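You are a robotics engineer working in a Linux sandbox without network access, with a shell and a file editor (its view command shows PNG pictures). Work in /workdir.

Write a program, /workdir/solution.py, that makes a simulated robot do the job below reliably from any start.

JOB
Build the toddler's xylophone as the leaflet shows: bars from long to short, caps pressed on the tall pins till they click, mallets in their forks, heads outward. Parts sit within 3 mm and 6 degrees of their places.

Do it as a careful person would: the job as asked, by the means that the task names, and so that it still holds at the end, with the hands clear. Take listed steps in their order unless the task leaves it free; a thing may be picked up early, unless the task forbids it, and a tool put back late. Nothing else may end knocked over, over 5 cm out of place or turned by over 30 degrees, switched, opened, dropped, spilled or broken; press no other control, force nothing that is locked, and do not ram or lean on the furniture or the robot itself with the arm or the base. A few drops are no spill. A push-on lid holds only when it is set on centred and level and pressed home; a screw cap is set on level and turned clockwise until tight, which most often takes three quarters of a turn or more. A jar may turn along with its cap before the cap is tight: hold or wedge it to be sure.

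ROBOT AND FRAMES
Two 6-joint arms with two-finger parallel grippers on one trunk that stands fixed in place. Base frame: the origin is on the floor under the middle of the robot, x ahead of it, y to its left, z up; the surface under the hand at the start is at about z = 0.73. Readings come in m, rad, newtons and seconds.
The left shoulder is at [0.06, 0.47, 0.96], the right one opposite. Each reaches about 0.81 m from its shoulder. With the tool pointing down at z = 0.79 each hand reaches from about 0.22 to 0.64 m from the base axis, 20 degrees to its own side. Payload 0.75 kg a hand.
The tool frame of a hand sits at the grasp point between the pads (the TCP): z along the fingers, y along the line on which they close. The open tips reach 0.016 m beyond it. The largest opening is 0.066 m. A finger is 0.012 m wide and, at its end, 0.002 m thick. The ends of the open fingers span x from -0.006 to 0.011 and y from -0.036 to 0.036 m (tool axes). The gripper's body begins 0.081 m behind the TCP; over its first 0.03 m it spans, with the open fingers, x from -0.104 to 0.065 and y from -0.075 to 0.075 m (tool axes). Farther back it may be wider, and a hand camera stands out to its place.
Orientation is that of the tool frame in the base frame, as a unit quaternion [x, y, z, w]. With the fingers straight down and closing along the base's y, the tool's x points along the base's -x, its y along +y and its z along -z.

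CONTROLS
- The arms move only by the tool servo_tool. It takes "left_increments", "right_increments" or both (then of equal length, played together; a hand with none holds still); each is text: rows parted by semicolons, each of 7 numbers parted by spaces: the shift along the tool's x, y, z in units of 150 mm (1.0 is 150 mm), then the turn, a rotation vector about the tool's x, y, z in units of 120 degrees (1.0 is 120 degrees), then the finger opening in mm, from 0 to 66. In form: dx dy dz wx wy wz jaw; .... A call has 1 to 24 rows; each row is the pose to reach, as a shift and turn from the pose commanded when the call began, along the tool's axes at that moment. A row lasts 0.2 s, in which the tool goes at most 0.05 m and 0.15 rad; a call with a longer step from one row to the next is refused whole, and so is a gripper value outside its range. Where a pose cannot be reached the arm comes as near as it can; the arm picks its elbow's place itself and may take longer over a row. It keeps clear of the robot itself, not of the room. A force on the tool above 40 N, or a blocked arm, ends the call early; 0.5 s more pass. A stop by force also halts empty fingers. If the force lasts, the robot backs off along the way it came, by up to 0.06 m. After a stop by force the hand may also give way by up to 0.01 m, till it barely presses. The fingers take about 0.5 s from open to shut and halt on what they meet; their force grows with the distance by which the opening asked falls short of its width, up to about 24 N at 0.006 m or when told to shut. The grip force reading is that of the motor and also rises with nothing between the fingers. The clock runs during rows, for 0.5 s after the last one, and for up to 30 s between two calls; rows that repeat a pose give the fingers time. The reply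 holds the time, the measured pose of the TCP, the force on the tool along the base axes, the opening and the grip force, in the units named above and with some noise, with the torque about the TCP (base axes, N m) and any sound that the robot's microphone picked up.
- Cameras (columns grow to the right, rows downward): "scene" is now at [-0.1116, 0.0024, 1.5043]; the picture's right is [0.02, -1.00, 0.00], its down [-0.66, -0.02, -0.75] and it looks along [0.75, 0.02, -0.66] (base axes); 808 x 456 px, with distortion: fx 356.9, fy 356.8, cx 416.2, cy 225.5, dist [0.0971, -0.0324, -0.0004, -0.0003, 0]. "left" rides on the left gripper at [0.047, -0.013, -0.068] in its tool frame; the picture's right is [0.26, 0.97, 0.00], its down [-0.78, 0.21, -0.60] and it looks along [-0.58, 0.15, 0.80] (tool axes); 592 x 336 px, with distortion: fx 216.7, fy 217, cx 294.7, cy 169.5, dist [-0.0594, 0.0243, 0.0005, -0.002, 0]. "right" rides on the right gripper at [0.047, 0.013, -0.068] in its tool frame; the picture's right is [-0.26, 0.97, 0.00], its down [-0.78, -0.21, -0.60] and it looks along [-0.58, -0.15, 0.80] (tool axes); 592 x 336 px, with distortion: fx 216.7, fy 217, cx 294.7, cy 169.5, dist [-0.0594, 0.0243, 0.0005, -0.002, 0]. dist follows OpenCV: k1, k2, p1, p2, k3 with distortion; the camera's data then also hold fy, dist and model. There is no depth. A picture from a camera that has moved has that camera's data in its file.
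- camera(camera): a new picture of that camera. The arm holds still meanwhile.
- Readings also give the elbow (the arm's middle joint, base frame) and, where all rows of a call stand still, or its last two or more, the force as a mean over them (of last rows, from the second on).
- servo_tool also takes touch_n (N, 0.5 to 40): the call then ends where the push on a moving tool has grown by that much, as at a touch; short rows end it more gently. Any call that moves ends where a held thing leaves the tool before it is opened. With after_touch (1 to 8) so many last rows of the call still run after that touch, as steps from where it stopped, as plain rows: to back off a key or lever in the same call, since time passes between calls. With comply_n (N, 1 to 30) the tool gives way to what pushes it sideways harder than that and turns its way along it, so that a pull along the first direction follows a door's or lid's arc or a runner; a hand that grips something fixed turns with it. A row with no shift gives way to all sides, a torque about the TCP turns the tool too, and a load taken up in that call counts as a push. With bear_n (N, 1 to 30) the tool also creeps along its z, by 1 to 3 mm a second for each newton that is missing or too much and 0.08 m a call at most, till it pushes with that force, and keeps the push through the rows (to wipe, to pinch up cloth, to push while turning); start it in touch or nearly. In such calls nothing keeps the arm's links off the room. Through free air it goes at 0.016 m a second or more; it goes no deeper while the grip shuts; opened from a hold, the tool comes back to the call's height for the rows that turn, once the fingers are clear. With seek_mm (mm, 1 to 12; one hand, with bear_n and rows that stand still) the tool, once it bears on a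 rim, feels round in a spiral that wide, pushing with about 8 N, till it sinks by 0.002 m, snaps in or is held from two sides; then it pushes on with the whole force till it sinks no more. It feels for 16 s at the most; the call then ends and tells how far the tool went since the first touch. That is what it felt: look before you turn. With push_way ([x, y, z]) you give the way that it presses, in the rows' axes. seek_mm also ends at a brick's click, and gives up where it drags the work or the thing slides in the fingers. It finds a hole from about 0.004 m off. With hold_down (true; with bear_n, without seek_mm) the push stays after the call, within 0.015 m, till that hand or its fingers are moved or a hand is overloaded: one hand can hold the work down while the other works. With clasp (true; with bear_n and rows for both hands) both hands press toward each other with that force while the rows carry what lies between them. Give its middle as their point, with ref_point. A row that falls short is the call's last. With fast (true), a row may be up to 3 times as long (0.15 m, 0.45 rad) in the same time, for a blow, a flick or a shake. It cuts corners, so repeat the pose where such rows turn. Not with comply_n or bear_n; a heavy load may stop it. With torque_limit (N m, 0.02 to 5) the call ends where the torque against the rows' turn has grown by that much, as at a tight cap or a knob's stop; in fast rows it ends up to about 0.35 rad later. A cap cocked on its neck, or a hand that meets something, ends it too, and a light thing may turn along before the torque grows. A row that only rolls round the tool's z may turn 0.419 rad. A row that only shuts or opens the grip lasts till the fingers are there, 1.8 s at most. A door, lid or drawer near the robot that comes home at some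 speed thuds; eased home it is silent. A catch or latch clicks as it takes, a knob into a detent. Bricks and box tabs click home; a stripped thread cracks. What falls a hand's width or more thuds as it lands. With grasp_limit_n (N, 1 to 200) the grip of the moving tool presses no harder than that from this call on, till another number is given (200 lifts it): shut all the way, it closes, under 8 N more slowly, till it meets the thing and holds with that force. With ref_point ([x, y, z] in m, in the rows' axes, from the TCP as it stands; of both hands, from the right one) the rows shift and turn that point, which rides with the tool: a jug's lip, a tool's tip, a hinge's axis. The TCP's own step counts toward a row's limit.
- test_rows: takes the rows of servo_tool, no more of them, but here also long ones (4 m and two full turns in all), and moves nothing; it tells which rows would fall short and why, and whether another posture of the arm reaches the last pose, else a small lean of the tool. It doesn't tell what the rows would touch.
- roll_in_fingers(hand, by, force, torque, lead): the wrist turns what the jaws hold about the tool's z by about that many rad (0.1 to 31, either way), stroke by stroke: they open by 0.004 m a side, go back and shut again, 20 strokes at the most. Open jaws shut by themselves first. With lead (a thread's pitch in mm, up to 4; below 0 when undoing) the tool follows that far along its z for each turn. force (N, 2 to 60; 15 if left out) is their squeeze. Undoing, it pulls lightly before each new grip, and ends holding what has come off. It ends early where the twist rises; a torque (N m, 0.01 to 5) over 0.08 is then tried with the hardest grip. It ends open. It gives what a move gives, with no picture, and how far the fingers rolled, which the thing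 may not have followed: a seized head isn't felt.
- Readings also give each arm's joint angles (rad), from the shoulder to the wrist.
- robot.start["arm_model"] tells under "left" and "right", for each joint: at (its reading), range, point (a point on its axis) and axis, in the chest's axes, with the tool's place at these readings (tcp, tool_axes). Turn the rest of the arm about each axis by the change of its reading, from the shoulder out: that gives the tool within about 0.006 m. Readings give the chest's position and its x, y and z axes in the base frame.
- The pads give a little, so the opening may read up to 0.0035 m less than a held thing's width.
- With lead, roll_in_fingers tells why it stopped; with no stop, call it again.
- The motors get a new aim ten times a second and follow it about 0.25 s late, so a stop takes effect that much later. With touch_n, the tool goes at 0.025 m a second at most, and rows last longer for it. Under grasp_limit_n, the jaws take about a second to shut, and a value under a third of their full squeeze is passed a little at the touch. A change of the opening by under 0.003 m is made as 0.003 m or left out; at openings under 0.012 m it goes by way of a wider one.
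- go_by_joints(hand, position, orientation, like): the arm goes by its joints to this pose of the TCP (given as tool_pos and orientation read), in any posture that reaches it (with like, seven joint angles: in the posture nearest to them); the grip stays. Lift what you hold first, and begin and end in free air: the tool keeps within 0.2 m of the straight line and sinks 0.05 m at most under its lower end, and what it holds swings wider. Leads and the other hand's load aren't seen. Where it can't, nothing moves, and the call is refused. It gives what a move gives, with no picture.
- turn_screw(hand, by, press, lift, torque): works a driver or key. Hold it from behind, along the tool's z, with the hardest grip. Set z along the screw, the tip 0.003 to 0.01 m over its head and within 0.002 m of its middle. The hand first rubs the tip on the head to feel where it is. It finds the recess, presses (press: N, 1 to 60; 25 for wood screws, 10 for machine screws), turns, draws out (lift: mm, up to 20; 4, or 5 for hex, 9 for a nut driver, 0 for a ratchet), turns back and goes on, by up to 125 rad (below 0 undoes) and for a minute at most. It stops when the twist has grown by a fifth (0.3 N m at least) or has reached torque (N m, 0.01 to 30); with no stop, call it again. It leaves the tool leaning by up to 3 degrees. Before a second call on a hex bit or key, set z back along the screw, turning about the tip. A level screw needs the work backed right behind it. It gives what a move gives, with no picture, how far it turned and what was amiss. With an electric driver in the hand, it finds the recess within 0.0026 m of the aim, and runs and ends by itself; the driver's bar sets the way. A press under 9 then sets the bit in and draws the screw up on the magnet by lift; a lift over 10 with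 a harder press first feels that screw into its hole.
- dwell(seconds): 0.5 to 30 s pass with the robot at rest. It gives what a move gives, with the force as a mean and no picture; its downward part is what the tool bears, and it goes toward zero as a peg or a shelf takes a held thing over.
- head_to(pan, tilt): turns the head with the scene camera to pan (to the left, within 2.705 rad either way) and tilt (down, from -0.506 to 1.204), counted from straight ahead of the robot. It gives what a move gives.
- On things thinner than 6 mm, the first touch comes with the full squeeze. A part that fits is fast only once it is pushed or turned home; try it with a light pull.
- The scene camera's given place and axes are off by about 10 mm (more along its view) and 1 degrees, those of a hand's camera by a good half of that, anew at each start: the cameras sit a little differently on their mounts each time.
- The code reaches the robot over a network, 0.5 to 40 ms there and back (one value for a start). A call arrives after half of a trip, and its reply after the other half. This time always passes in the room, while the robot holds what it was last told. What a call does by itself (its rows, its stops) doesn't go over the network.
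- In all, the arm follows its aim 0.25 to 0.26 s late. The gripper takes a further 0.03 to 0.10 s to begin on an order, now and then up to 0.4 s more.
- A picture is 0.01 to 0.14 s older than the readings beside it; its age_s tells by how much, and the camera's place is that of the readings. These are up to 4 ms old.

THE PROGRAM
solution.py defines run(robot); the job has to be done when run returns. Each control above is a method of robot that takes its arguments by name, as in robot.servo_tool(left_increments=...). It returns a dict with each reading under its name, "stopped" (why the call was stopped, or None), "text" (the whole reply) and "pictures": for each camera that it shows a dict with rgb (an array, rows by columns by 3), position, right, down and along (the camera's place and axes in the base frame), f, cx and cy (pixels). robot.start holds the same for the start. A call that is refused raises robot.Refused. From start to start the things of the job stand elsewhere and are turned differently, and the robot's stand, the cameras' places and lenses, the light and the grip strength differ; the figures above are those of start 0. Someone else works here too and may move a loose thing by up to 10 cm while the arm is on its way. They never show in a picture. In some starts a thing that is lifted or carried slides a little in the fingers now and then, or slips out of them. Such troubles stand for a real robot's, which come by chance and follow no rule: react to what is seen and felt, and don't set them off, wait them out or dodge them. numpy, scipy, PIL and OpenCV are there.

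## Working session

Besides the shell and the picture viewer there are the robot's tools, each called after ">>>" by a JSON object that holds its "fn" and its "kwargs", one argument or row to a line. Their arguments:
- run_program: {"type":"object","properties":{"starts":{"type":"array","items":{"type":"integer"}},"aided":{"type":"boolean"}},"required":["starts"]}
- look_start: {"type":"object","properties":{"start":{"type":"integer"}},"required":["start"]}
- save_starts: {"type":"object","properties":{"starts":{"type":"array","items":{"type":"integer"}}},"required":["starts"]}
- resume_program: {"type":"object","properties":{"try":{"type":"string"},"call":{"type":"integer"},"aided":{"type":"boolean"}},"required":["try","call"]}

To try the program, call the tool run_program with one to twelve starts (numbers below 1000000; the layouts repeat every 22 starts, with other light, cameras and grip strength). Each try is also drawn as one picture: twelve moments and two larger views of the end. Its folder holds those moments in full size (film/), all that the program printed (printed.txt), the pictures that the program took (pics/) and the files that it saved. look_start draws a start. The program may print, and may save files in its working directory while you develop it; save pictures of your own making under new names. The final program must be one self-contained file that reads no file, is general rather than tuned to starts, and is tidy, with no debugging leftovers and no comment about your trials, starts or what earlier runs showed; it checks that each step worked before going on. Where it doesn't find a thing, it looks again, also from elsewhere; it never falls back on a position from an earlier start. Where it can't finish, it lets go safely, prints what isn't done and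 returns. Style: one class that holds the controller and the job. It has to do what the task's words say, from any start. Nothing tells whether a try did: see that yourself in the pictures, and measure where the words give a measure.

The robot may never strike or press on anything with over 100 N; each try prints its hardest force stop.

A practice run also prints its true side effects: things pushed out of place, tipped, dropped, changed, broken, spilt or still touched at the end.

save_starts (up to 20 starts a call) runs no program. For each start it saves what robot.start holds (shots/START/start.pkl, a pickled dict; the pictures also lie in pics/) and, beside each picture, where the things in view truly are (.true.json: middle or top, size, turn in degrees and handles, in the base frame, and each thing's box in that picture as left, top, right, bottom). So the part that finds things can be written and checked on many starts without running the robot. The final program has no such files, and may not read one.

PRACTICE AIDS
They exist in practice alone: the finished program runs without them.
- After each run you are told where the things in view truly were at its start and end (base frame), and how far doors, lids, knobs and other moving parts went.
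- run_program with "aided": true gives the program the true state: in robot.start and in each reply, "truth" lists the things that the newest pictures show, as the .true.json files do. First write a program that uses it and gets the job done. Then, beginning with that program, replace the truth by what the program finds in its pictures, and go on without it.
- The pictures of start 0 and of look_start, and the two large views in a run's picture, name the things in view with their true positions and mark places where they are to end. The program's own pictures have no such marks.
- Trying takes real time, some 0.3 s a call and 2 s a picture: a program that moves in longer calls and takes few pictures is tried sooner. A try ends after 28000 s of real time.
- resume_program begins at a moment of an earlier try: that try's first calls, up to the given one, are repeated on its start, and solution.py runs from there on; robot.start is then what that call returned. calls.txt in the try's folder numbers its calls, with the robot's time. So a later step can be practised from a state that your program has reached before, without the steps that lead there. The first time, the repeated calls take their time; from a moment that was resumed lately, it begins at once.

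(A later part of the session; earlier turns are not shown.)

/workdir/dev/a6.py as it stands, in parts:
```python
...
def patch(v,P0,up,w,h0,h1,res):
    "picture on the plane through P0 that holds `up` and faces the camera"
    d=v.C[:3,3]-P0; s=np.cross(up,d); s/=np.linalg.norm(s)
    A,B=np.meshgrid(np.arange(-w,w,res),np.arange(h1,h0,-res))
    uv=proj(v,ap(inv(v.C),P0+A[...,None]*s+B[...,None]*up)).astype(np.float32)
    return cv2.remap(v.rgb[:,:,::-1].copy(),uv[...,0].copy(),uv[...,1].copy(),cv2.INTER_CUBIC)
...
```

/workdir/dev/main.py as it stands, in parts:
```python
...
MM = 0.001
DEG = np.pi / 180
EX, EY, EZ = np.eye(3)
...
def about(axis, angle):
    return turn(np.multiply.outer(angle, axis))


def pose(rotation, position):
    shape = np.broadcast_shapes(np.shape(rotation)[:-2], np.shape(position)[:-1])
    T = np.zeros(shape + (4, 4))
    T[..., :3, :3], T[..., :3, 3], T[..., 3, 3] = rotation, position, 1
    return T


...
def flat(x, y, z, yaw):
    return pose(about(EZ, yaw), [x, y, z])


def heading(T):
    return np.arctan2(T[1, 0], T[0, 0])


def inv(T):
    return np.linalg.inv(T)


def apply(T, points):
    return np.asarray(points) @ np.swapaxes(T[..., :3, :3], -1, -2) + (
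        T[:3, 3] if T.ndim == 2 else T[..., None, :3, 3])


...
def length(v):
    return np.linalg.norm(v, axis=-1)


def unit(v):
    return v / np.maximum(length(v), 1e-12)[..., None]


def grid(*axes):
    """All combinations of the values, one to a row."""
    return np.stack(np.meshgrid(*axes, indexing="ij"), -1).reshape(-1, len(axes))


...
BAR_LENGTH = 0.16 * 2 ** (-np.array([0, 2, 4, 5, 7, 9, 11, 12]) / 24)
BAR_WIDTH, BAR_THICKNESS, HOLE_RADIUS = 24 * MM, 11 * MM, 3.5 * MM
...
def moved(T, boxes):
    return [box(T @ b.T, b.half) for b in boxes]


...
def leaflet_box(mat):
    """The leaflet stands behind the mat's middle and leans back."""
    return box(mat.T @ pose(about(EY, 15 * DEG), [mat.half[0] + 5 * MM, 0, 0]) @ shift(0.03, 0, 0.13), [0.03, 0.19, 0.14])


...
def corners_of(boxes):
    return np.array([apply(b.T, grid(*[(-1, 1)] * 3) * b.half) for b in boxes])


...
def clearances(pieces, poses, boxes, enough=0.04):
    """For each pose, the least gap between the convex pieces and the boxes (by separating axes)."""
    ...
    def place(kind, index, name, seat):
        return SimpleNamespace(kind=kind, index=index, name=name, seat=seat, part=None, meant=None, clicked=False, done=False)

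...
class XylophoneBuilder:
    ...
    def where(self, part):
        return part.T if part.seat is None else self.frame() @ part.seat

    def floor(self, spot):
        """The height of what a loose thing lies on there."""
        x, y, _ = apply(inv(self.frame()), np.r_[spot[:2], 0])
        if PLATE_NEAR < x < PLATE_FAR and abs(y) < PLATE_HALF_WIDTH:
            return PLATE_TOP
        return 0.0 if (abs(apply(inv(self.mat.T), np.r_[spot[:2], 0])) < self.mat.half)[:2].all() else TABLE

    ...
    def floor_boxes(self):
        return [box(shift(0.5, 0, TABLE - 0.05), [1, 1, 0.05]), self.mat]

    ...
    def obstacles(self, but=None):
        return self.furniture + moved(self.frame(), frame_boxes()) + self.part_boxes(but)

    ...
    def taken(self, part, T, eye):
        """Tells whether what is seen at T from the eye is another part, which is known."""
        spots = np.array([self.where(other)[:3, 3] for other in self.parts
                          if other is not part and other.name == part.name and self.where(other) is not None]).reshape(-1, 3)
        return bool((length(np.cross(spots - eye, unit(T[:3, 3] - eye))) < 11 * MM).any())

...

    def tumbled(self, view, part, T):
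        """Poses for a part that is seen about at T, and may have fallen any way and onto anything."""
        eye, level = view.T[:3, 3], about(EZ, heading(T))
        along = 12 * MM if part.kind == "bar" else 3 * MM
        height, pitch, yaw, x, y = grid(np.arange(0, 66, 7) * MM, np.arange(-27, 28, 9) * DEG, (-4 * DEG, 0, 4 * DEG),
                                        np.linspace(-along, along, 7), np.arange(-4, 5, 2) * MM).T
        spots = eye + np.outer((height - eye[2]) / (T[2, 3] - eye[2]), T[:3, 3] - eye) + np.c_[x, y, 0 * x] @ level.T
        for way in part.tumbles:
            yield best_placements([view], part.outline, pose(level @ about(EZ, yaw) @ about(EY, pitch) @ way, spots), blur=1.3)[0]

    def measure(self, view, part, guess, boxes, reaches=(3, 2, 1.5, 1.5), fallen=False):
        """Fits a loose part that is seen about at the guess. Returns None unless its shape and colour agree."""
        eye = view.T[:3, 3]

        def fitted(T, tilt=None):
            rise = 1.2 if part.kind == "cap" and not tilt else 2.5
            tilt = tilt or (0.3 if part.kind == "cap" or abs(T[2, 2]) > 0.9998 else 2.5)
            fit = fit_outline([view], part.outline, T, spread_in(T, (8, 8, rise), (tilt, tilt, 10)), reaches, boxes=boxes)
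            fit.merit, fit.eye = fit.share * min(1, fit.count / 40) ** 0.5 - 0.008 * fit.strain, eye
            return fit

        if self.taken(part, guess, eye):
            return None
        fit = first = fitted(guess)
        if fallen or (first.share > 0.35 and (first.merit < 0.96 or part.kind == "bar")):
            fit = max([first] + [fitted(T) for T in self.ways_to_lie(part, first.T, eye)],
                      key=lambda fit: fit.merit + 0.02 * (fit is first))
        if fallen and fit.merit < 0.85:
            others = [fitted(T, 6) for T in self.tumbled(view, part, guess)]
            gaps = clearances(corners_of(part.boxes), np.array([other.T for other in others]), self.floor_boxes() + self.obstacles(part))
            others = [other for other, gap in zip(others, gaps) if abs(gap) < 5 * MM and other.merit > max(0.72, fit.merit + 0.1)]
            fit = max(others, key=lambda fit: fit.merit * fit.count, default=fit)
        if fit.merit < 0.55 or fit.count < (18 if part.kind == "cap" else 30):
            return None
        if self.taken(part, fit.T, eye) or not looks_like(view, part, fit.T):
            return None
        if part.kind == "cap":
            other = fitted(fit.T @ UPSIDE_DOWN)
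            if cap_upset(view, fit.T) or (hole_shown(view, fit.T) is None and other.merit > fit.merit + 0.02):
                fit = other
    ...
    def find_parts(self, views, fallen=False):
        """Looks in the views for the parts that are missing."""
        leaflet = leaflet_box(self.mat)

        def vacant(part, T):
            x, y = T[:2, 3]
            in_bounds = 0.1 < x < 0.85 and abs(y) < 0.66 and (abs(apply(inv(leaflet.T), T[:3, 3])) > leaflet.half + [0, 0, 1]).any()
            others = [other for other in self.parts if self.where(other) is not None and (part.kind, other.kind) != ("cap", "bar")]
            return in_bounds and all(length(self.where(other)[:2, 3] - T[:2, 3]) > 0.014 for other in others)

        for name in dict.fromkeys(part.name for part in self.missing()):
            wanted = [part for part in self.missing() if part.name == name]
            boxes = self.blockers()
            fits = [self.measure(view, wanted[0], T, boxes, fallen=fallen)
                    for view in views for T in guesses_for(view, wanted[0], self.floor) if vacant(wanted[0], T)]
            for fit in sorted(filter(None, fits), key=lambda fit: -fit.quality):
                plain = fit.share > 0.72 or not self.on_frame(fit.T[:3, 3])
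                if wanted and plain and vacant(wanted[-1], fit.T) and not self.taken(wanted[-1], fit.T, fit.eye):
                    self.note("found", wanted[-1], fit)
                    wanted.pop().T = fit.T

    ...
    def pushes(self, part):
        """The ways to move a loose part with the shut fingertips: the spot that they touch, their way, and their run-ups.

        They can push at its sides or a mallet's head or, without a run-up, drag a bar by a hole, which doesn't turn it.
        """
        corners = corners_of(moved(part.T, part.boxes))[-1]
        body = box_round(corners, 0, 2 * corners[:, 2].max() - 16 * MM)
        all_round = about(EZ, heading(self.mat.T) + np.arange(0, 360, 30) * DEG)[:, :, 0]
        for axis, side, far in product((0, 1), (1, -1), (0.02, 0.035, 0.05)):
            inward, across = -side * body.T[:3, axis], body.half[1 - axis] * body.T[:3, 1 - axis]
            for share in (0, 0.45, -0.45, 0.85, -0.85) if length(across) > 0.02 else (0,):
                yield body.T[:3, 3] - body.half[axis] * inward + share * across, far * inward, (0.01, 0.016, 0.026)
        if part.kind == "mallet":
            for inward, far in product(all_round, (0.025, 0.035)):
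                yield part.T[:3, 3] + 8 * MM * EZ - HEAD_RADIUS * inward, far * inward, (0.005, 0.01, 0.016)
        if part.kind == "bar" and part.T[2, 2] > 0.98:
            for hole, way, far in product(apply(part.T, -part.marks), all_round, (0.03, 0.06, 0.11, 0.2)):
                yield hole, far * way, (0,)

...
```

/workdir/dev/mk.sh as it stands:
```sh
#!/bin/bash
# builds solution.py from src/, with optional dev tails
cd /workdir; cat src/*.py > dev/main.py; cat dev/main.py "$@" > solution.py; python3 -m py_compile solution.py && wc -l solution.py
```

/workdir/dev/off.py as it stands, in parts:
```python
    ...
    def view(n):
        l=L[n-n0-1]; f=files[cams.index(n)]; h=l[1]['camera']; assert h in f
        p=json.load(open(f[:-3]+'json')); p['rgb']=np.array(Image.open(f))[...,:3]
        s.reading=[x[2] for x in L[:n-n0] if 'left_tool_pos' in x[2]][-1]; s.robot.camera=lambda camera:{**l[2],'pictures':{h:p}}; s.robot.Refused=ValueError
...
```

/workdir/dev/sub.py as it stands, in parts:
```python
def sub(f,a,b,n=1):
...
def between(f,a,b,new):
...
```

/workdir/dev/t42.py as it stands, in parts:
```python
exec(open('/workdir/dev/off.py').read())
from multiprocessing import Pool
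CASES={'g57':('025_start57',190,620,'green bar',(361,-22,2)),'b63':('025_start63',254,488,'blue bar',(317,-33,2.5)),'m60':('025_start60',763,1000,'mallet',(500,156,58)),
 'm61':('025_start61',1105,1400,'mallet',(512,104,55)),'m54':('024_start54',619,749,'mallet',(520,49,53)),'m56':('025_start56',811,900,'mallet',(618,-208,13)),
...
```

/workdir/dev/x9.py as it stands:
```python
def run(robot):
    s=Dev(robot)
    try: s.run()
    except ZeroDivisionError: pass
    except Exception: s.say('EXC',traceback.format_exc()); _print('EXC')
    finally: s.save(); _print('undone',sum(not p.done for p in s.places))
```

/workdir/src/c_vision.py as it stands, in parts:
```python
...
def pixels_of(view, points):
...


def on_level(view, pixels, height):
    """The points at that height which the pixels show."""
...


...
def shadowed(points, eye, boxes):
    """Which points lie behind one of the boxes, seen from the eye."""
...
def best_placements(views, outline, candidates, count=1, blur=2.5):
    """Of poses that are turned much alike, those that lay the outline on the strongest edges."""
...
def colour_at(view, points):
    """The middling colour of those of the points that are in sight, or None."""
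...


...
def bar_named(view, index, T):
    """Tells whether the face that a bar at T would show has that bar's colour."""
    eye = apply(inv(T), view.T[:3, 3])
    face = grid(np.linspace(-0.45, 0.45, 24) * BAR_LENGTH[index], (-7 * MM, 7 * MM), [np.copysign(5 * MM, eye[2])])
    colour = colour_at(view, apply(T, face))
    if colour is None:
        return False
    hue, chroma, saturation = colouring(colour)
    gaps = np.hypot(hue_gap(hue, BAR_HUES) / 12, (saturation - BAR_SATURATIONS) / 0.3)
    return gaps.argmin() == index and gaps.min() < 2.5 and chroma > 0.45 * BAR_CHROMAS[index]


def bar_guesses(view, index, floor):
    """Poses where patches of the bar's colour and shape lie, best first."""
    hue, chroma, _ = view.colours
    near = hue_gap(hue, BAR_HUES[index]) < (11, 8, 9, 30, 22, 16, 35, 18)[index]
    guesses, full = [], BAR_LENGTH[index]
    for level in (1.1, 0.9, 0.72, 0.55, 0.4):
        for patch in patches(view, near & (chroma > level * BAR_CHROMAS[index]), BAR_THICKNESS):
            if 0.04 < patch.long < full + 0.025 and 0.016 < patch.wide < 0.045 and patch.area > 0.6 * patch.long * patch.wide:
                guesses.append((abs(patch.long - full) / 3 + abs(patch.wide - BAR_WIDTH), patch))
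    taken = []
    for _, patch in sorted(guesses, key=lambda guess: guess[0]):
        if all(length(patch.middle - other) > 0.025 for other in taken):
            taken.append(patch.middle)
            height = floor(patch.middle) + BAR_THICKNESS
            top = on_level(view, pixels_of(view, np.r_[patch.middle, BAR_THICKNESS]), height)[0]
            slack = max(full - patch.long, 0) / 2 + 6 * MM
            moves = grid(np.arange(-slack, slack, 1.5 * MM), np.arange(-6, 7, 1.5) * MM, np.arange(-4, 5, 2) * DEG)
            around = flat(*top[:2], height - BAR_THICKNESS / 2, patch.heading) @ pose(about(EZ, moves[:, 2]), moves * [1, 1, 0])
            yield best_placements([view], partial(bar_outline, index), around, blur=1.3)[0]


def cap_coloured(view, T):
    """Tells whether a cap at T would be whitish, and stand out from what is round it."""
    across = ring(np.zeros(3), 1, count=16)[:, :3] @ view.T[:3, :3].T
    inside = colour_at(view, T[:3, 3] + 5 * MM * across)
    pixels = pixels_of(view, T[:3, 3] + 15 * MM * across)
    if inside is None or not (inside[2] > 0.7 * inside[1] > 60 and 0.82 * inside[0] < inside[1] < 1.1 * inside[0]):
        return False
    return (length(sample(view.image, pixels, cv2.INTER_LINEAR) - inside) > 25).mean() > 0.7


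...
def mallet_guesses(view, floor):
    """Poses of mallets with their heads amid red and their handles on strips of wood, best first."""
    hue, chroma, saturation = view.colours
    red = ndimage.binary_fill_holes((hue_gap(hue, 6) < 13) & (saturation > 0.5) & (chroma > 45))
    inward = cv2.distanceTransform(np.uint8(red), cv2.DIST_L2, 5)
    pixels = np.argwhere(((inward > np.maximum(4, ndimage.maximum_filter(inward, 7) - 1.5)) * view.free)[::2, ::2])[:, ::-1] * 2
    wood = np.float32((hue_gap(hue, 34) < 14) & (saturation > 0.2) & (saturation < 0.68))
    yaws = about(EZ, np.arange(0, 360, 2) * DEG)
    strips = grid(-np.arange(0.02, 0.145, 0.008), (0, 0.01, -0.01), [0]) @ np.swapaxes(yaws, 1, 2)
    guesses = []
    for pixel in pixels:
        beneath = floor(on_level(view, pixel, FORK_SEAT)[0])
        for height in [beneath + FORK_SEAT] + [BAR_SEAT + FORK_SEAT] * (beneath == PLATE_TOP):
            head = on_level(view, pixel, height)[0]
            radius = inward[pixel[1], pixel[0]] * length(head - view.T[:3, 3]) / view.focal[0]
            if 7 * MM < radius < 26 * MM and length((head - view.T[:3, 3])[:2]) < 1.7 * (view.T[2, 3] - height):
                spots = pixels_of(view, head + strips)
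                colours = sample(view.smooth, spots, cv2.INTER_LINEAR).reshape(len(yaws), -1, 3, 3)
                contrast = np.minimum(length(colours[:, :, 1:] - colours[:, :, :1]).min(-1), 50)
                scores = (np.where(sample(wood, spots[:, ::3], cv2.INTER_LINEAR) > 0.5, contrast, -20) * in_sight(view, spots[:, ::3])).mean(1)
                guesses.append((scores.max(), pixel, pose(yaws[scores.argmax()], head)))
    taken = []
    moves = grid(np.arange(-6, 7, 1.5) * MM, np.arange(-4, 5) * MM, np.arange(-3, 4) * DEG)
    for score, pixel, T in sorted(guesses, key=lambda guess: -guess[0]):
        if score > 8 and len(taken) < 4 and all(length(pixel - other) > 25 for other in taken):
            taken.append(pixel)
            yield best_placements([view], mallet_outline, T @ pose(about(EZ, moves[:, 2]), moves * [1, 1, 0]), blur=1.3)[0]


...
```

View /workdir/v/a.png

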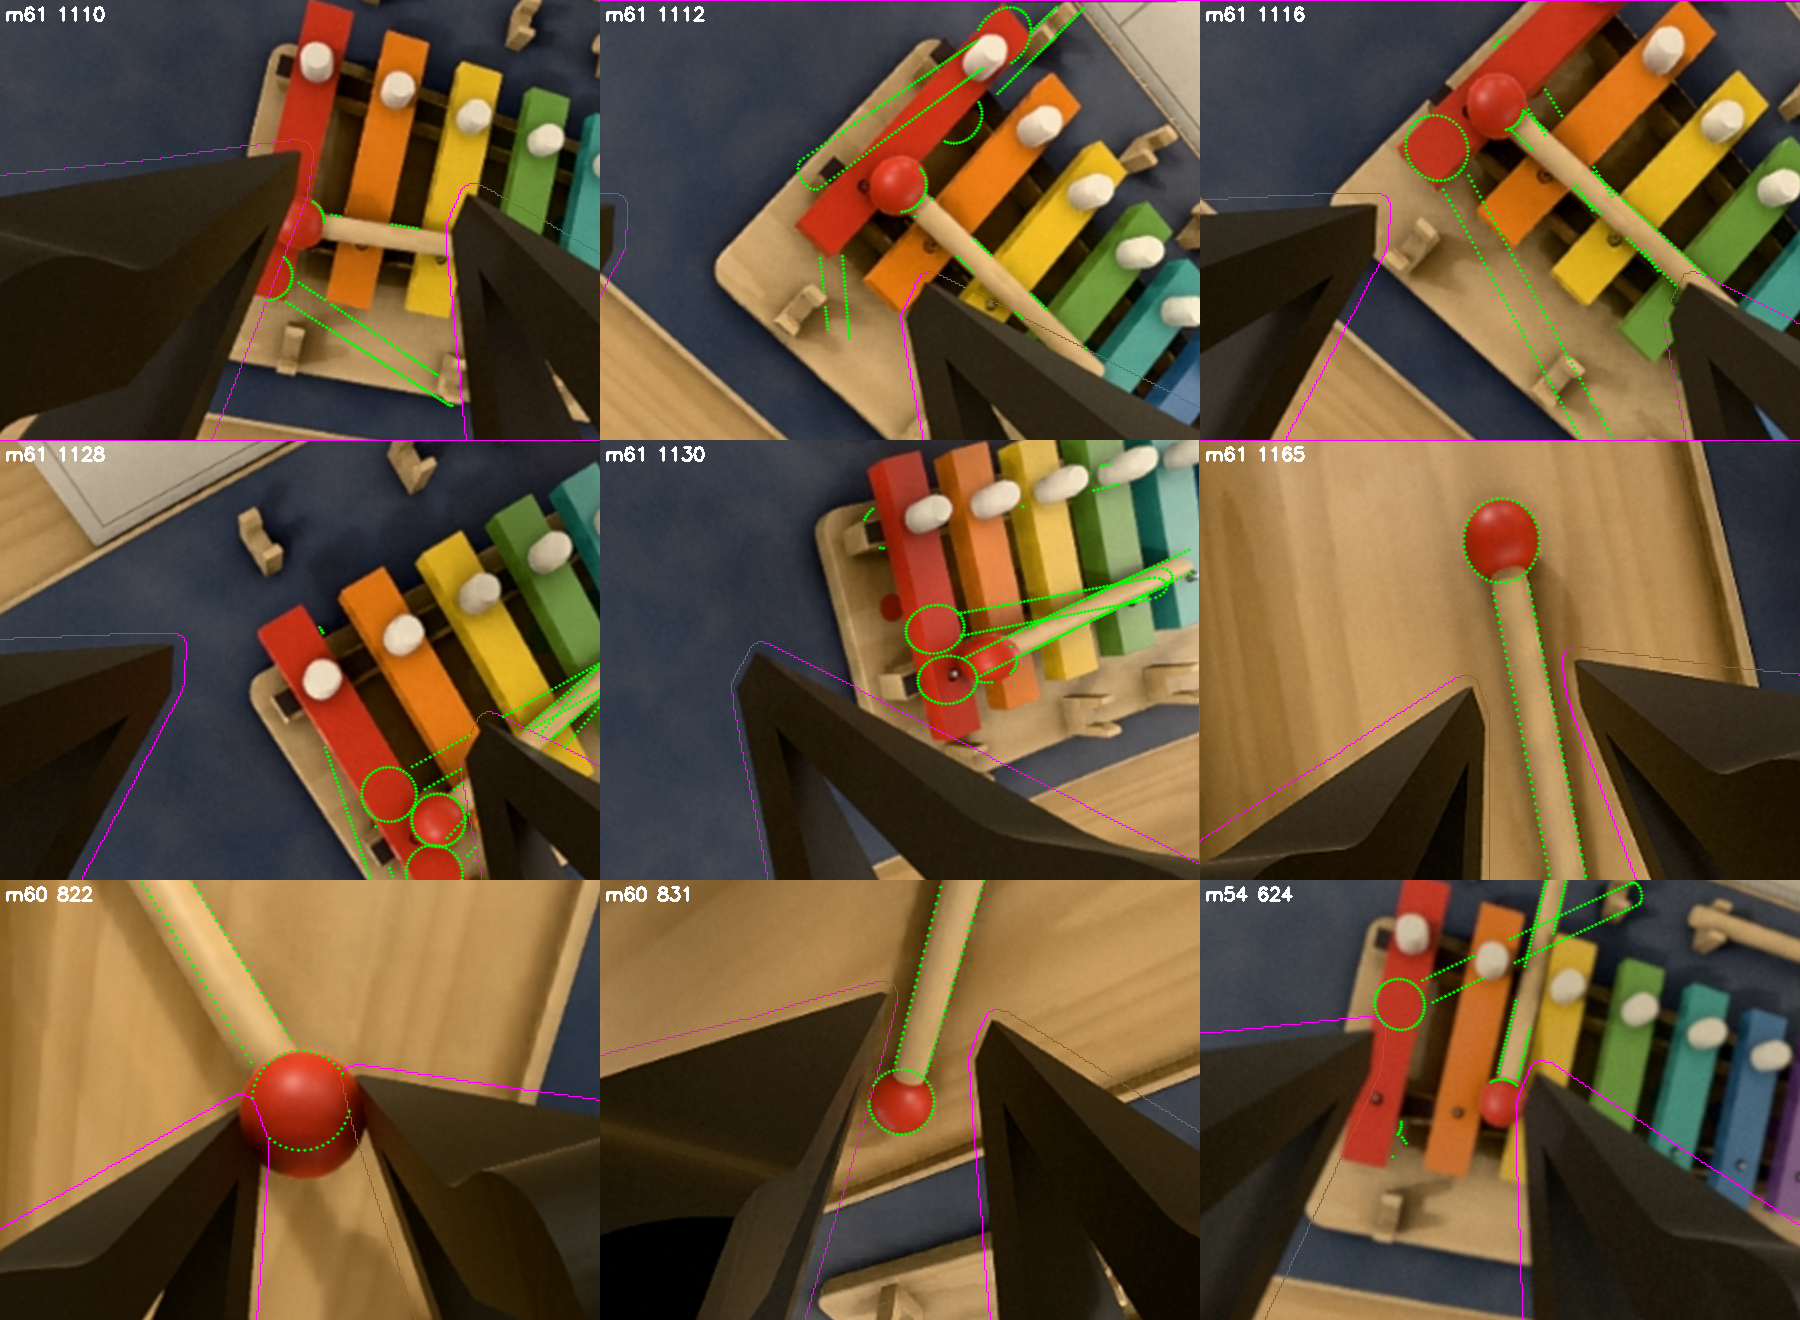

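```bash
cd /workdir; cat > /tmp/e3.py <<'EOF'
import sys; sys.path.insert(0,'/workdir/dev')
from sub import *
between('E','    def tumbled(','    def measure(','''    def tumbled(self, view, part, T):
        """Poses for a part that is seen about at T, and may have fallen any way and onto anything."""
        eye, level, boxes = view.T[:3, 3], about(EZ, heading(T)), self.floor_boxes() + self.obstacles(part)
        height, pitch = grid(np.arange(-4, 70, 3.5) * MM, np.arange(-27, 28, 4.5) * DEG).T
        spots = eye + np.outer((height - eye[2]) / (T[2, 3] - eye[2]), T[:3, 3] - eye)
        moves = grid(np.linspace(-1, 1, 7) * (12 if part.kind == "bar" else 4) * MM, np.arange(-4, 5, 2) * MM, (-3 * DEG, 0, 3 * DEG))
        for way in part.tumbles:
            poses = pose(level @ about(EY, pitch) @ way, spots)
            poses = poses[abs(clearances(corners_of(part.boxes), poses, boxes, 5 * MM) + MM) < 3.5 * MM][:, None]
            around = pose(about(EZ, moves[:, 2]) @ poses[..., :3, :3], poses[..., :3, 3] + moves * [1, 1, 0] @ level.T)
            if around.size:
                yield best_placements([view], part.outline, around.reshape(-1, 4, 4), blur=1.3)[0]

''')
sub('E','''        eye = view.T[:3, 3]

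        def fitted(T, tilt=None):''','''        eye = view.T[:3, 3]
        seated = [b for place in self.places if place.done for b in moved(self.where(place.part), place.part.boxes)]

        def gap(fit, boxes):
            return clearances(corners_of(part.boxes), fit.T[None], boxes)[0]

        def fitted(T, tilt=None):''')
sub('E','''- 0.008 * fit.strain, eye
            return fit
''','''- 0.008 * fit.strain, eye
            if seated and gap(fit, seated) < -8 * MM:
                fit.merit = 0
            return fit
''')
between('E','            others = [fitted(T, 6)','            fit = max(others','''            others = [other for other in (fitted(T, 6) for T in self.tumbled(view, part, guess))
                      if other.merit > max(0.72, fit.merit + 0.1) and abs(gap(other, self.floor_boxes() + self.obstacles(part))) < 7 * MM]
''')
sub('C','''        if score > 8 and len(taken) < 4 and all(length(pixel - other) > 25 for other in taken):
            taken.append(pixel)
''','''        if score > 12 and len(taken) < 4 and all(length(T[:3, 3] - other) > 0.02 for other in taken):
            taken.append(T[:3, 3])
''')
sub('C','guesses.append((scores.max(), pixel, pose(','guesses.append((scores.max(), pose(')
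sub('C','for score, pixel, T in sorted(','for score, T in sorted(')
EOF
python3 /tmp/e3.py; dev/mk.sh dev/dev.py dev/x9.py; time python3 dev/t42.py
```

```text
2147 solution.py
g57: 9 visible, 0 good, 0.2 s/view; missed [195, 197, 200, 203, 205, 208, 210, 227, 246]; wrong []
b63: 20 visible, 4 good, 0.3 s/view; missed [261, 264, 267, 269, 275, 279, 282, 285, 289, 293, 296, 299, 303, 307, 310, 313]; wrong []
m60: 5 visible, 6 good, 0.5 s/view; missed []; wrong [(782, [5.0, -4.0, -8.0]), (822, [-170.0, -214.0, -56.0]), (831, [-157.0, -217.0, -56.0]), (834, [-157.0, -217.0, -55.0])]
m61: 7 visible, 6 good, 0.5 s/view; missed [1174]; wrong [(1165, [-202.0, -224.0, -51.0]), (1168, [-201.0, -224.0, -51.0])]
m54: 24 visible, 23 good, 0.9 s/view; missed [628]; wrong []
m56: 23 visible, 19 good, 0.4 s/view; missed [817, 839, 849, 859]; wrong []
c65: 16 visible, 1 good, 0.5 s/view; missed [977, 979, 981, 983, 985, 988, 993, 995, 997, 999, 1002, 1004, 1007, 1009, 1024]; wrong []
c61: 7 visible, 0 good, 0.6 s/view; missed [415, 418, 420, 422, 443, 465]; wrong [(451, [336.0, 193.0, -23.0])]
m57: 1 visible, 1 good, 0.4 s/view; missed []; wrong []
real	0m55.304s
user	1m34.266s
sys	0m3.201s
```

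```bash
cd /workdir; V=3 python3 dev/t45.py g57:195,200,205,227 b63:261,264,269,275,282
```

```text
g57 195 guess [342.2 -28.9  -3.5   0.    0.   78. ] -> None
       [356.  -34.8  18.7  55.7  64.8  58.1] 0.45 65 m 0.44 gap -5.3 True
       [357.9 -42.4  25.4  63.4  61.8  57.7] 0.46 71 m 0.44 gap 3.5 True
       [363.  -47.8  31.3 -22.8 -48.6  59.1] 0.40 63 m 0.40 gap -0.5 False
g57 200 guess [365.4  32.2  -3.5   0.    0.   71.2] -> [365.   31.5   3.   -8.4 -10.6  70.7] 0.97 141 m 0.96
       [365.   31.5   3.   -8.4 -10.6  70.7] 0.97 141 m 0.96 gap -10.4 True
       [364.6  32.2   3.   -0.1  -0.3  70.8] 0.79 120 m 0.78 gap -7.5 True
       [364.8  32.2   2.4  -0.1  -0.3  70.8] 0.80 121 m 0.75 gap -8.2 True
g57 205 guess [368.3  38.8  -3.5   0.    0.   72.1] -> [366.1  34.3   1.2  -9.5 -11.4  70.8] 0.89 136 m 0.88
       [366.1  34.3   1.2  -9.5 -11.4  70.8] 0.89 136 m 0.88 gap -12.6 True
       [364.4  32.3   5.8   0.1  -0.3  71.3] 0.80 121 m 0.79 gap -4.8 True
       [364.8  32.9   4.3   0.2  -0.4  71.3] 0.81 121 m 0.71 gap -6.3 True
g57 227 guess [341.6 -37.6  -3.5   0.    0.   73. ] -> None
       [341.8 -42.3   4.  -16.4  -2.8  73.6] 0.44 67 m 0.43 gap -3.6 True
       [340.1 -39.7  -1.7   2.3  11.3  72.4] 0.47 72 m 0.43 gap -8.4 True
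       [340.9 -41.2   5.7  58.8  35.5  66.7] 0.40 58 m 0.39 gap -5.5 True
```

View /workdir/v/a.png

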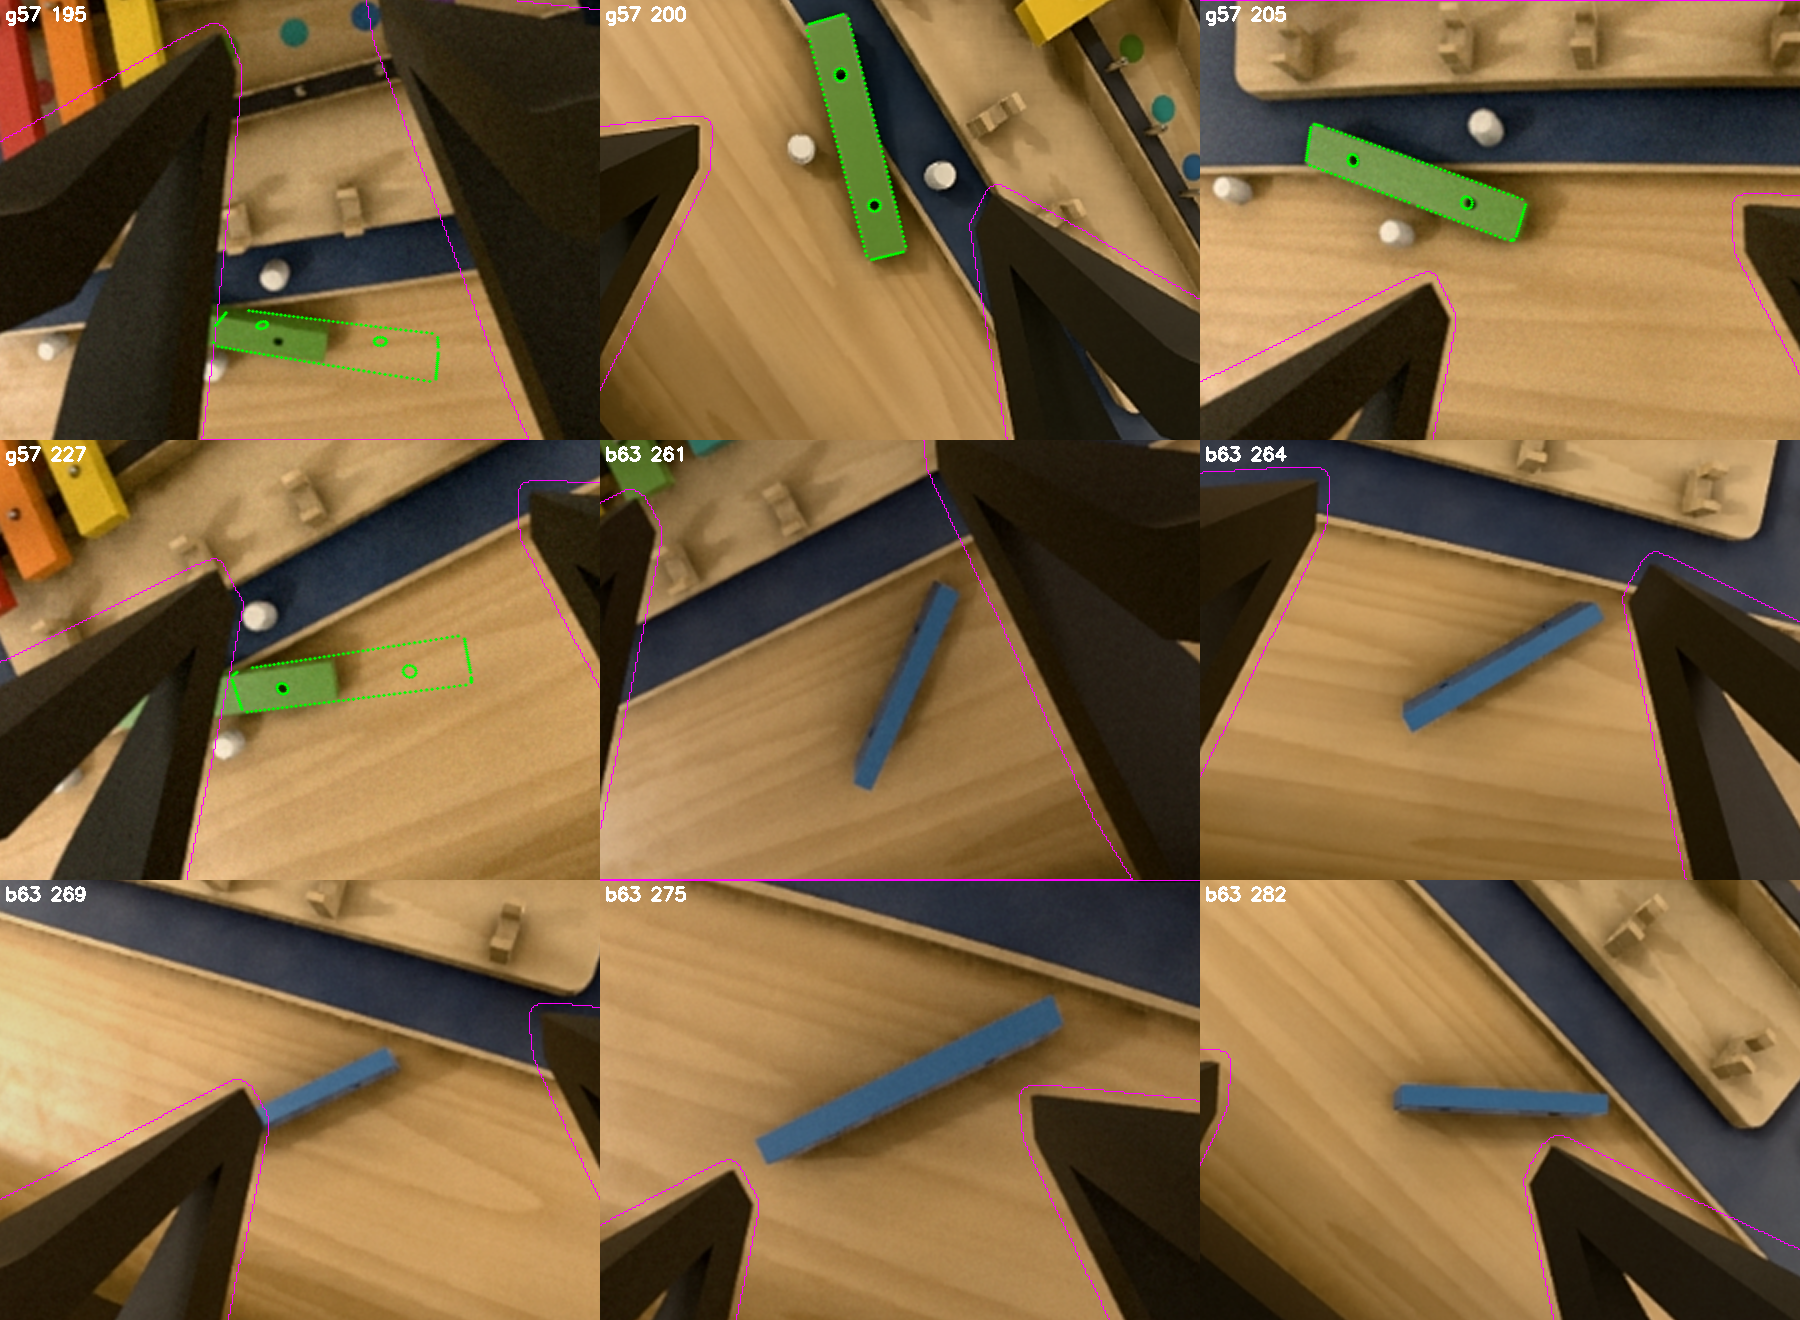

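```bash
cd /workdir; cat > /tmp/e4.py <<'EOF'
import sys; sys.path.insert(0,'/workdir/dev')
from sub import *
between('C','    """Tells whether the face that a bar at T','    if colour is None:','''    """Tells whether a bar at T would show that bar's colour."""
    facing = 5 * MM * unit(apply(inv(T), view.T[:3, 3]) * [0, 1, 1])
    colour = colour_at(view, apply(T, facing + grid(np.linspace(-0.45, 0.45, 24) * BAR_LENGTH[index], (-5 * MM, 5 * MM), [0])))
''')
sub('C','0.016 < patch.wide < 0.045','0.009 < patch.wide < 0.045')
between('E','        leaflet = leaflet_box(self.mat)\n','        for name in dict.fromkeys','''        def vacant(part, T, eye):
            others = [other for other in self.parts if self.where(other) is not None and {part.kind, other.kind} != {"cap", "bar"}]
            return (0.1 < T[0, 3] < 0.85 and abs(T[1, 3]) < 0.66 and not shadowed(T[None, :3, 3], eye, [leaflet_box(self.mat)])[0]
                    and all(length((self.where(other) - T)[:3, 3]) > 0.01 for other in others))

''')
sub('E','if vacant(wanted[0], T)]','if vacant(wanted[0], T, view.T[:3, 3])]')
sub('E','vacant(wanted[-1], fit.T) and','vacant(wanted[-1], fit.T, fit.eye) and')
sub('F','''        for axis, side, far in product((0, 1), (1, -1), (0.02, 0.035, 0.05)):
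''','''        on_edge = part.kind == "bar" and part.T[2, 2] < 0.7
        for axis, side, far in product([body.half[:2].argmin()] if on_edge else (0, 1), (1, -1), (0.02, 0.035, 0.05)):
''')
EOF
python3 /tmp/e4.py; dev/mk.sh dev/dev.py dev/x9.py; sed -i "s/(361,-22,2)/(365,32,3)/" dev/t42.py; time python3 dev/t42.py g57 b63 c61 c65; cat dev/t41.py
```

```text
2144 solution.py
g57: 9 visible, 9 good, 0.3 s/view; missed [195]; wrong [(230, [-5.0, -3.0, -6.0])]
b63: 20 visible, 13 good, 0.9 s/view; missed [269, 285, 299, 303]; wrong [(259, [6.0, -2.0, 12.0]), (267, [12.0, -12.0, 21.0]), (277, [4.0, -2.0, 9.0]), (291, [5.0, -1.0, 9.0]), (293, [0.0, -3.0, 13.0]), (305, [5.0, -1.0, 9.0]), (307, [-12.0, 11.0, 24.0])]
c61: 7 visible, 0 good, 0.4 s/view; missed [415, 418, 420, 422, 443, 451, 465]; wrong []
c65: 16 visible, 1 good, 0.4 s/view; missed [977, 979, 981, 983, 985, 988, 993, 995, 997, 999, 1002, 1004, 1007, 1009, 1024]; wrong []
exec(open('/workdir/dev/off.py').read())
from multiprocessing import Pool
s,view=load('runs/024_start54','runs/024_start54/s/fill_359.pkl')
for p in s.parts: p.snags=0
def job(i):
    rng=np.random.default_rng(i); cap=s.parts[8]; F=s.frame(); place=[p for p in new_places() if p.kind=='cap'][0]
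    seats=[p.seat for p in s.parts[:8]]
    while True:
        way=[cap.rests[0],cap.rests[0]@UPSIDE_DOWN,cap.rests[rng.integers(1,25)]][rng.choice(3,p=[.5,.1,.4])]
        cap.T=F@shift(rng.uniform(-.03,.09),rng.uniform(-.17,.17),PLATE_TOP)@way
        if clearances(corners_of(cap.boxes),cap.T[None],moved(F,frame_boxes()[1:]))[0]>0.0008: break
    txt='%s up %.0f:'%(apply(inv(F),cap.T[:3,3])*1000,cap.T[2,2]); n=0
    while True:
        r=s.way_from(cap,place)[0]; txt+=' %s'%(r and '%.1f'%r.cost)
        if r and r.cost<=AWKWARD: break
        g=[abs(s.where(p)[1,3]-cap.T[1,3]) if p.seat is not None else 9 for p in s.parts[:8]]
        if min(g)>.07:
            p=s.best_push(cap); txt+=' push %s'%(p and '%.1f'%p[0]); break
        s.parts[np.argmin(g)].seat=None; n+=1
    for p,t in zip(s.parts,seats): p.seat=t
    return txt,n
if __name__=='__main__':
    _print([p.seat is not None for p in s.parts])
    with Pool(2) as P: R=P.map(job,range(int(sys.argv[1])),1)
    for r,n in R:
        if 'push' in r: _print(r)
    _print(np.bincount([n for r,n in R]))
real	0m26.519s
user	0m45.597s
sys	0m3.083s
```

```bash
cd /workdir; V=4 python3 dev/t45.py b63:259,267,277,293,307,285
```

```text
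b63 259 guess [313.6 -39.2  -3.5   0.    0.  131.2] -> [323.2 -34.8  14.6  40.3 102.1  94.4] 0.87 105 m 0.81
       [323.2 -34.8  14.6  40.3 102.1  94.4] 0.87 105 m 0.81 gap 6.7 True
       [318.7 -39.3   5.5 -19.7 -37.5 128. ] 0.73 88 m 0.64 gap 0.9 True
       [335.7 -55.6  13.3 -44.  -77.1 119.9] 0.66 94 m 0.62 gap -1.5 True
       [335.2 -49.5  14.7 -29.7 -60.2 121.1] 0.64 85 m 0.61 gap 3.9 True
b63 267 guess [326.  -54.   -3.5   0.    0.  131.3] -> [328.7 -45.   23.3  29.1 105.1  82.8] 0.85 112 m 0.79
       [328.7 -45.   23.3  29.1 105.1  82.8] 0.85 112 m 0.79 gap 1.7 True
       [334.3 -53.9   6.7 -39.6 -91.2 102.8] 0.80 105 m 0.78 gap -7.5 True
       [335.6 -63.2  11.7 -31.2 -52.  124.6] 0.61 89 m 0.60 gap 1.6 False
       [330.6 -59.    2.8 -22.  -49.2 123.5] 0.62 86 m 0.58 gap -4.9 False
b63 277 guess [312.3 -37.4  -3.5   0.    0.  131.1] -> [321.6 -34.7  11.6  41.  101.1  95.3] 0.89 109 m 0.85
       [321.6 -34.7  11.6  41.  101.1  95.3] 0.89 109 m 0.85 gap 3.5 True
       [325.2 -41.2  18.1 -46.9 -78.1 120.5] 0.80 94 m 0.76 gap 1.1 True
       [321.8 -42.7   7.7 -40.2 -77.7 115.7] 0.77 103 m 0.75 gap -2.3 True
       [325.1 -43.   12.4 -31.2 -38.9 132.1] 0.62 82 m 0.60 gap -2.1 True
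b63 293 guess [315.5 -39.8  -3.5   0.    0.  131.1] -> [317.6 -36.   15.3  59.7  92.6 112.9] 0.86 126 m 0.86
       [317.6 -36.   15.3  59.7  92.6 112.9] 0.86 126 m 0.86 gap -5.9 True
       [318.1 -37.1  26.8  66.9  86.6 121.2] 0.82 119 m 0.78 gap -2.8 True
       [316.2 -36.6  -0.2 -34.2 -82.3 108.5] 0.64 93 m 0.62 gap -6.8 True
       [311.2 -37.4   6.8 -21.7 -25.1 129.2] 0.60 88 m 0.60 gap -2.2 False
b63 307 guess [309.3 -32.   -3.5   0.    0.  129.3] -> [305.3 -22.4  26.4  18.4  91.   84.7] 0.74 108 m 0.73
       [305.3 -22.4  26.4  18.4  91.   84.7] 0.74 108 m 0.73 gap -2.7 True
       [307.2 -25.7  26.   29.1  94.4  90.5] 0.71 95 m 0.69 gap 7.1 True
       [307.2 -33.   20.2 -30.4   1.7 127.7] 0.61 78 m 0.59 gap -1.3 False
       [308.1 -35.6  27.2 -62.  -51.1 125. ] 0.58 74 m 0.58 gap -4.5 False
b63 285 guess [330.3 -54.   -3.5   0.    0.  131.3] -> None
       [324.2 -65.3  19.7  19.3  68.2 109.4] 0.50 72 m 0.46 gap 3.8 False
       [324.9 -61.2  27.2 -46.8 -43.4 123.8] 0.48 63 m 0.42 gap 4.4 False
       [321.5 -60.7  29.5  18.7 103.5  79.5] 0.40 58 m 0.39 gap 0.2 False
       [325.3 -60.9  25.1 -40.6 -31.1 126. ] 0.42 55 m 0.38 gap 3.5 False
```

View /workdir/v/a.png

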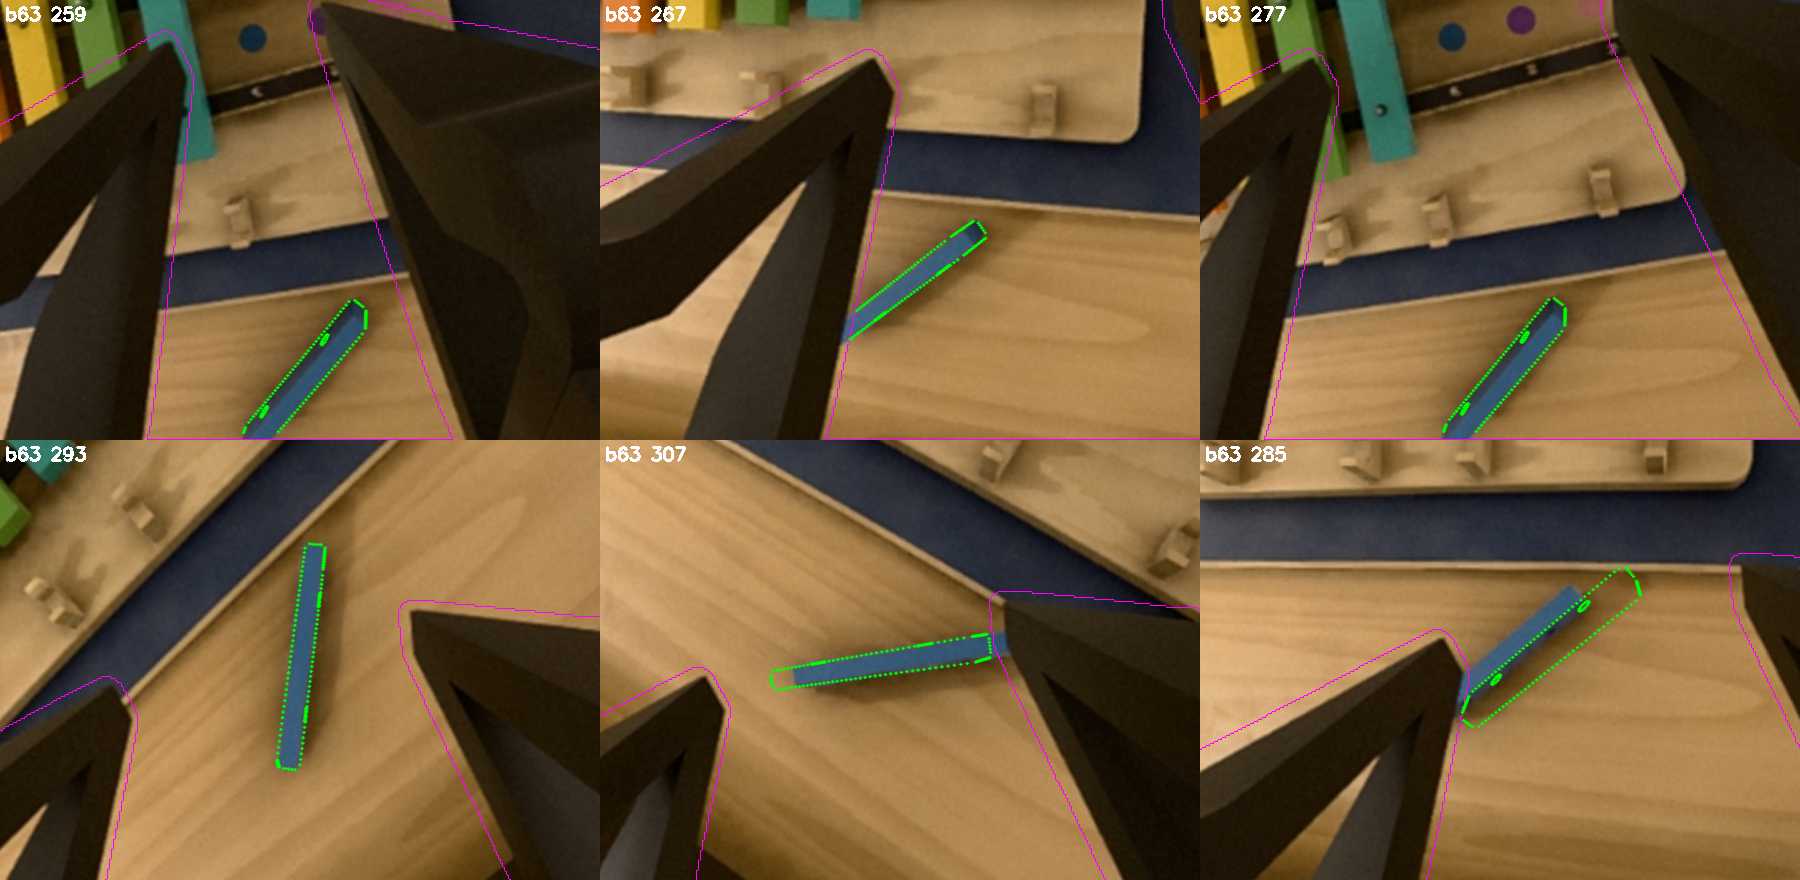

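```bash
cd /workdir; cat > /tmp/e5.py <<'EOF'
import sys; sys.path.insert(0,'/workdir/dev')
from sub import *
between('C','            height = floor(patch.middle) + BAR_THICKNESS\n','def cap_coloured','''            roll, rise = (90 * DEG, BAR_WIDTH) if patch.wide < 0.017 else (0, BAR_THICKNESS)
            top = on_level(view, pixels_of(view, np.r_[patch.middle, BAR_THICKNESS]), floor(patch.middle) + rise)[0]
            slack = max(full - patch.long, 0) / 2 + 6 * MM
            moves = grid(np.arange(-slack, slack, 1.5 * MM), np.arange(-6, 7, 1.5) * MM, np.arange(-4, 5, 2) * DEG)
            around = flat(*top - rise / 2 * EZ, patch.heading) @ pose(about(EZ, moves[:, 2]) @ about(EX, roll), moves * [1, 1, 0])
            yield best_placements([view], partial(bar_outline, index), around, blur=1.3)[0]


''')
sub('E','''        moves = grid(np.linspace(-1, 1, 7) * (12 if part.kind == "bar" else 4) * MM, np.arange(-4, 5, 2) * MM, (-3 * DEG, 0, 3 * DEG))
''','''        steps = np.linspace(-1, 1, 7) * (7.5 if part.kind == "bar" else 4) * MM
        moves = grid(1.5 * steps, steps, (-3 * DEG, 0, 3 * DEG))
''')
EOF
python3 /tmp/e5.py; dev/mk.sh dev/dev.py dev/x9.py; time python3 dev/t42.py g57 b63; time python3 dev/t41.py 100
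```

```text
2145 solution.py
g57: 9 visible, 9 good, 0.4 s/view; missed [195]; wrong [(230, [-5.0, -3.0, -6.0])]
b63: 20 visible, 20 good, 0.7 s/view; missed [269]; wrong [(267, [19.0, -22.0, 2.0]), (285, [14.0, -13.0, 4.0]), (299, [14.0, -12.0, 3.0])]
[True, True, True, True, True, True, True, True, False, False, False, False, True, False, False, False, False, False]
[  87.1 -142.5   21.2] up -1: None None None push 2.0
[ 14.3 -42.7  21.2] up 1: None None None None None push None
[ 16.9 -21.1  22.2] up 0: None None None None push None
[ 88.2 -72.7  22.2] up 0: None None None None push None
[ 87.7 -26.   22.2] up 0: None None None None push None
[12.5 97.1 22.2] up 0: None None None None push 3.5
[35.8 45.7 22.2] up 0: None None None None None push 2.5
[24.1 50.  22.2] up 0: None None None None push 3.7
[  9.5 127.8  21.2] up 1: None None None None push 3.0
[ 32.3 -79.8  21.2] up -1: None None None None push 0.4
[ 15.3 -60.2  21.2] up -1: None None None None push None
[13.1 87.2 21.2] up -1: None None None None None push 5.5
[  81.  -138.9   21.2] up 1: None None None push None
[56.4 45.8 21.2] up 1: None None None None None push 4.1
[  83.  -149.7   22.2] up 0: None None None push None
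[17.  42.1 21.2] up -1: None None None None None push None
[  9.7 147.3  22.2] up 0: None None None push 0.5
[18.8 87.8 22.2] up 0: None None None None None push 2.6
[ -19.  -115.    22.2] up 0: None None None None push 0.4
[88.7 -1.8 21.2] up 1: None None None None None push None
[50.1 84.9 22.2] up 0: None None None None None push None
[  8.7 158.2  22.2] up 0: None None None push 4.3
[51.9 75.1 22.2] up 0: None None None None push 3.8
[ 32.2 114.6  22.2] up 0: None None None None push 0.5
[  80.8 -157.8   21.2] up 1: None None None push None
[ 82.7 -93.9  21.2] up 1: None None None None push None
[ 16.2 -69.   21.2] up 1: None None None None push 10.3
[ 32.2 -27.8  22.2] up 0: None None None None push 2.8
[ 25.1 -22.2  21.2] up -1: None None None None push 1.8
[86.7 -0.5 21.2] up 1: None None None None None push None
[35.8 -3.5 22.2] up 0: None None None None None push 1.1
[-21.3 -71.   22.2] up 0: None None None None push 1.7
[ 3 29 41 17 10]
real	0m18.354s
user	0m26.223s
sys	0m1.806s

real	0m20.385s
user	0m39.266s
sys	0m0.364s
```

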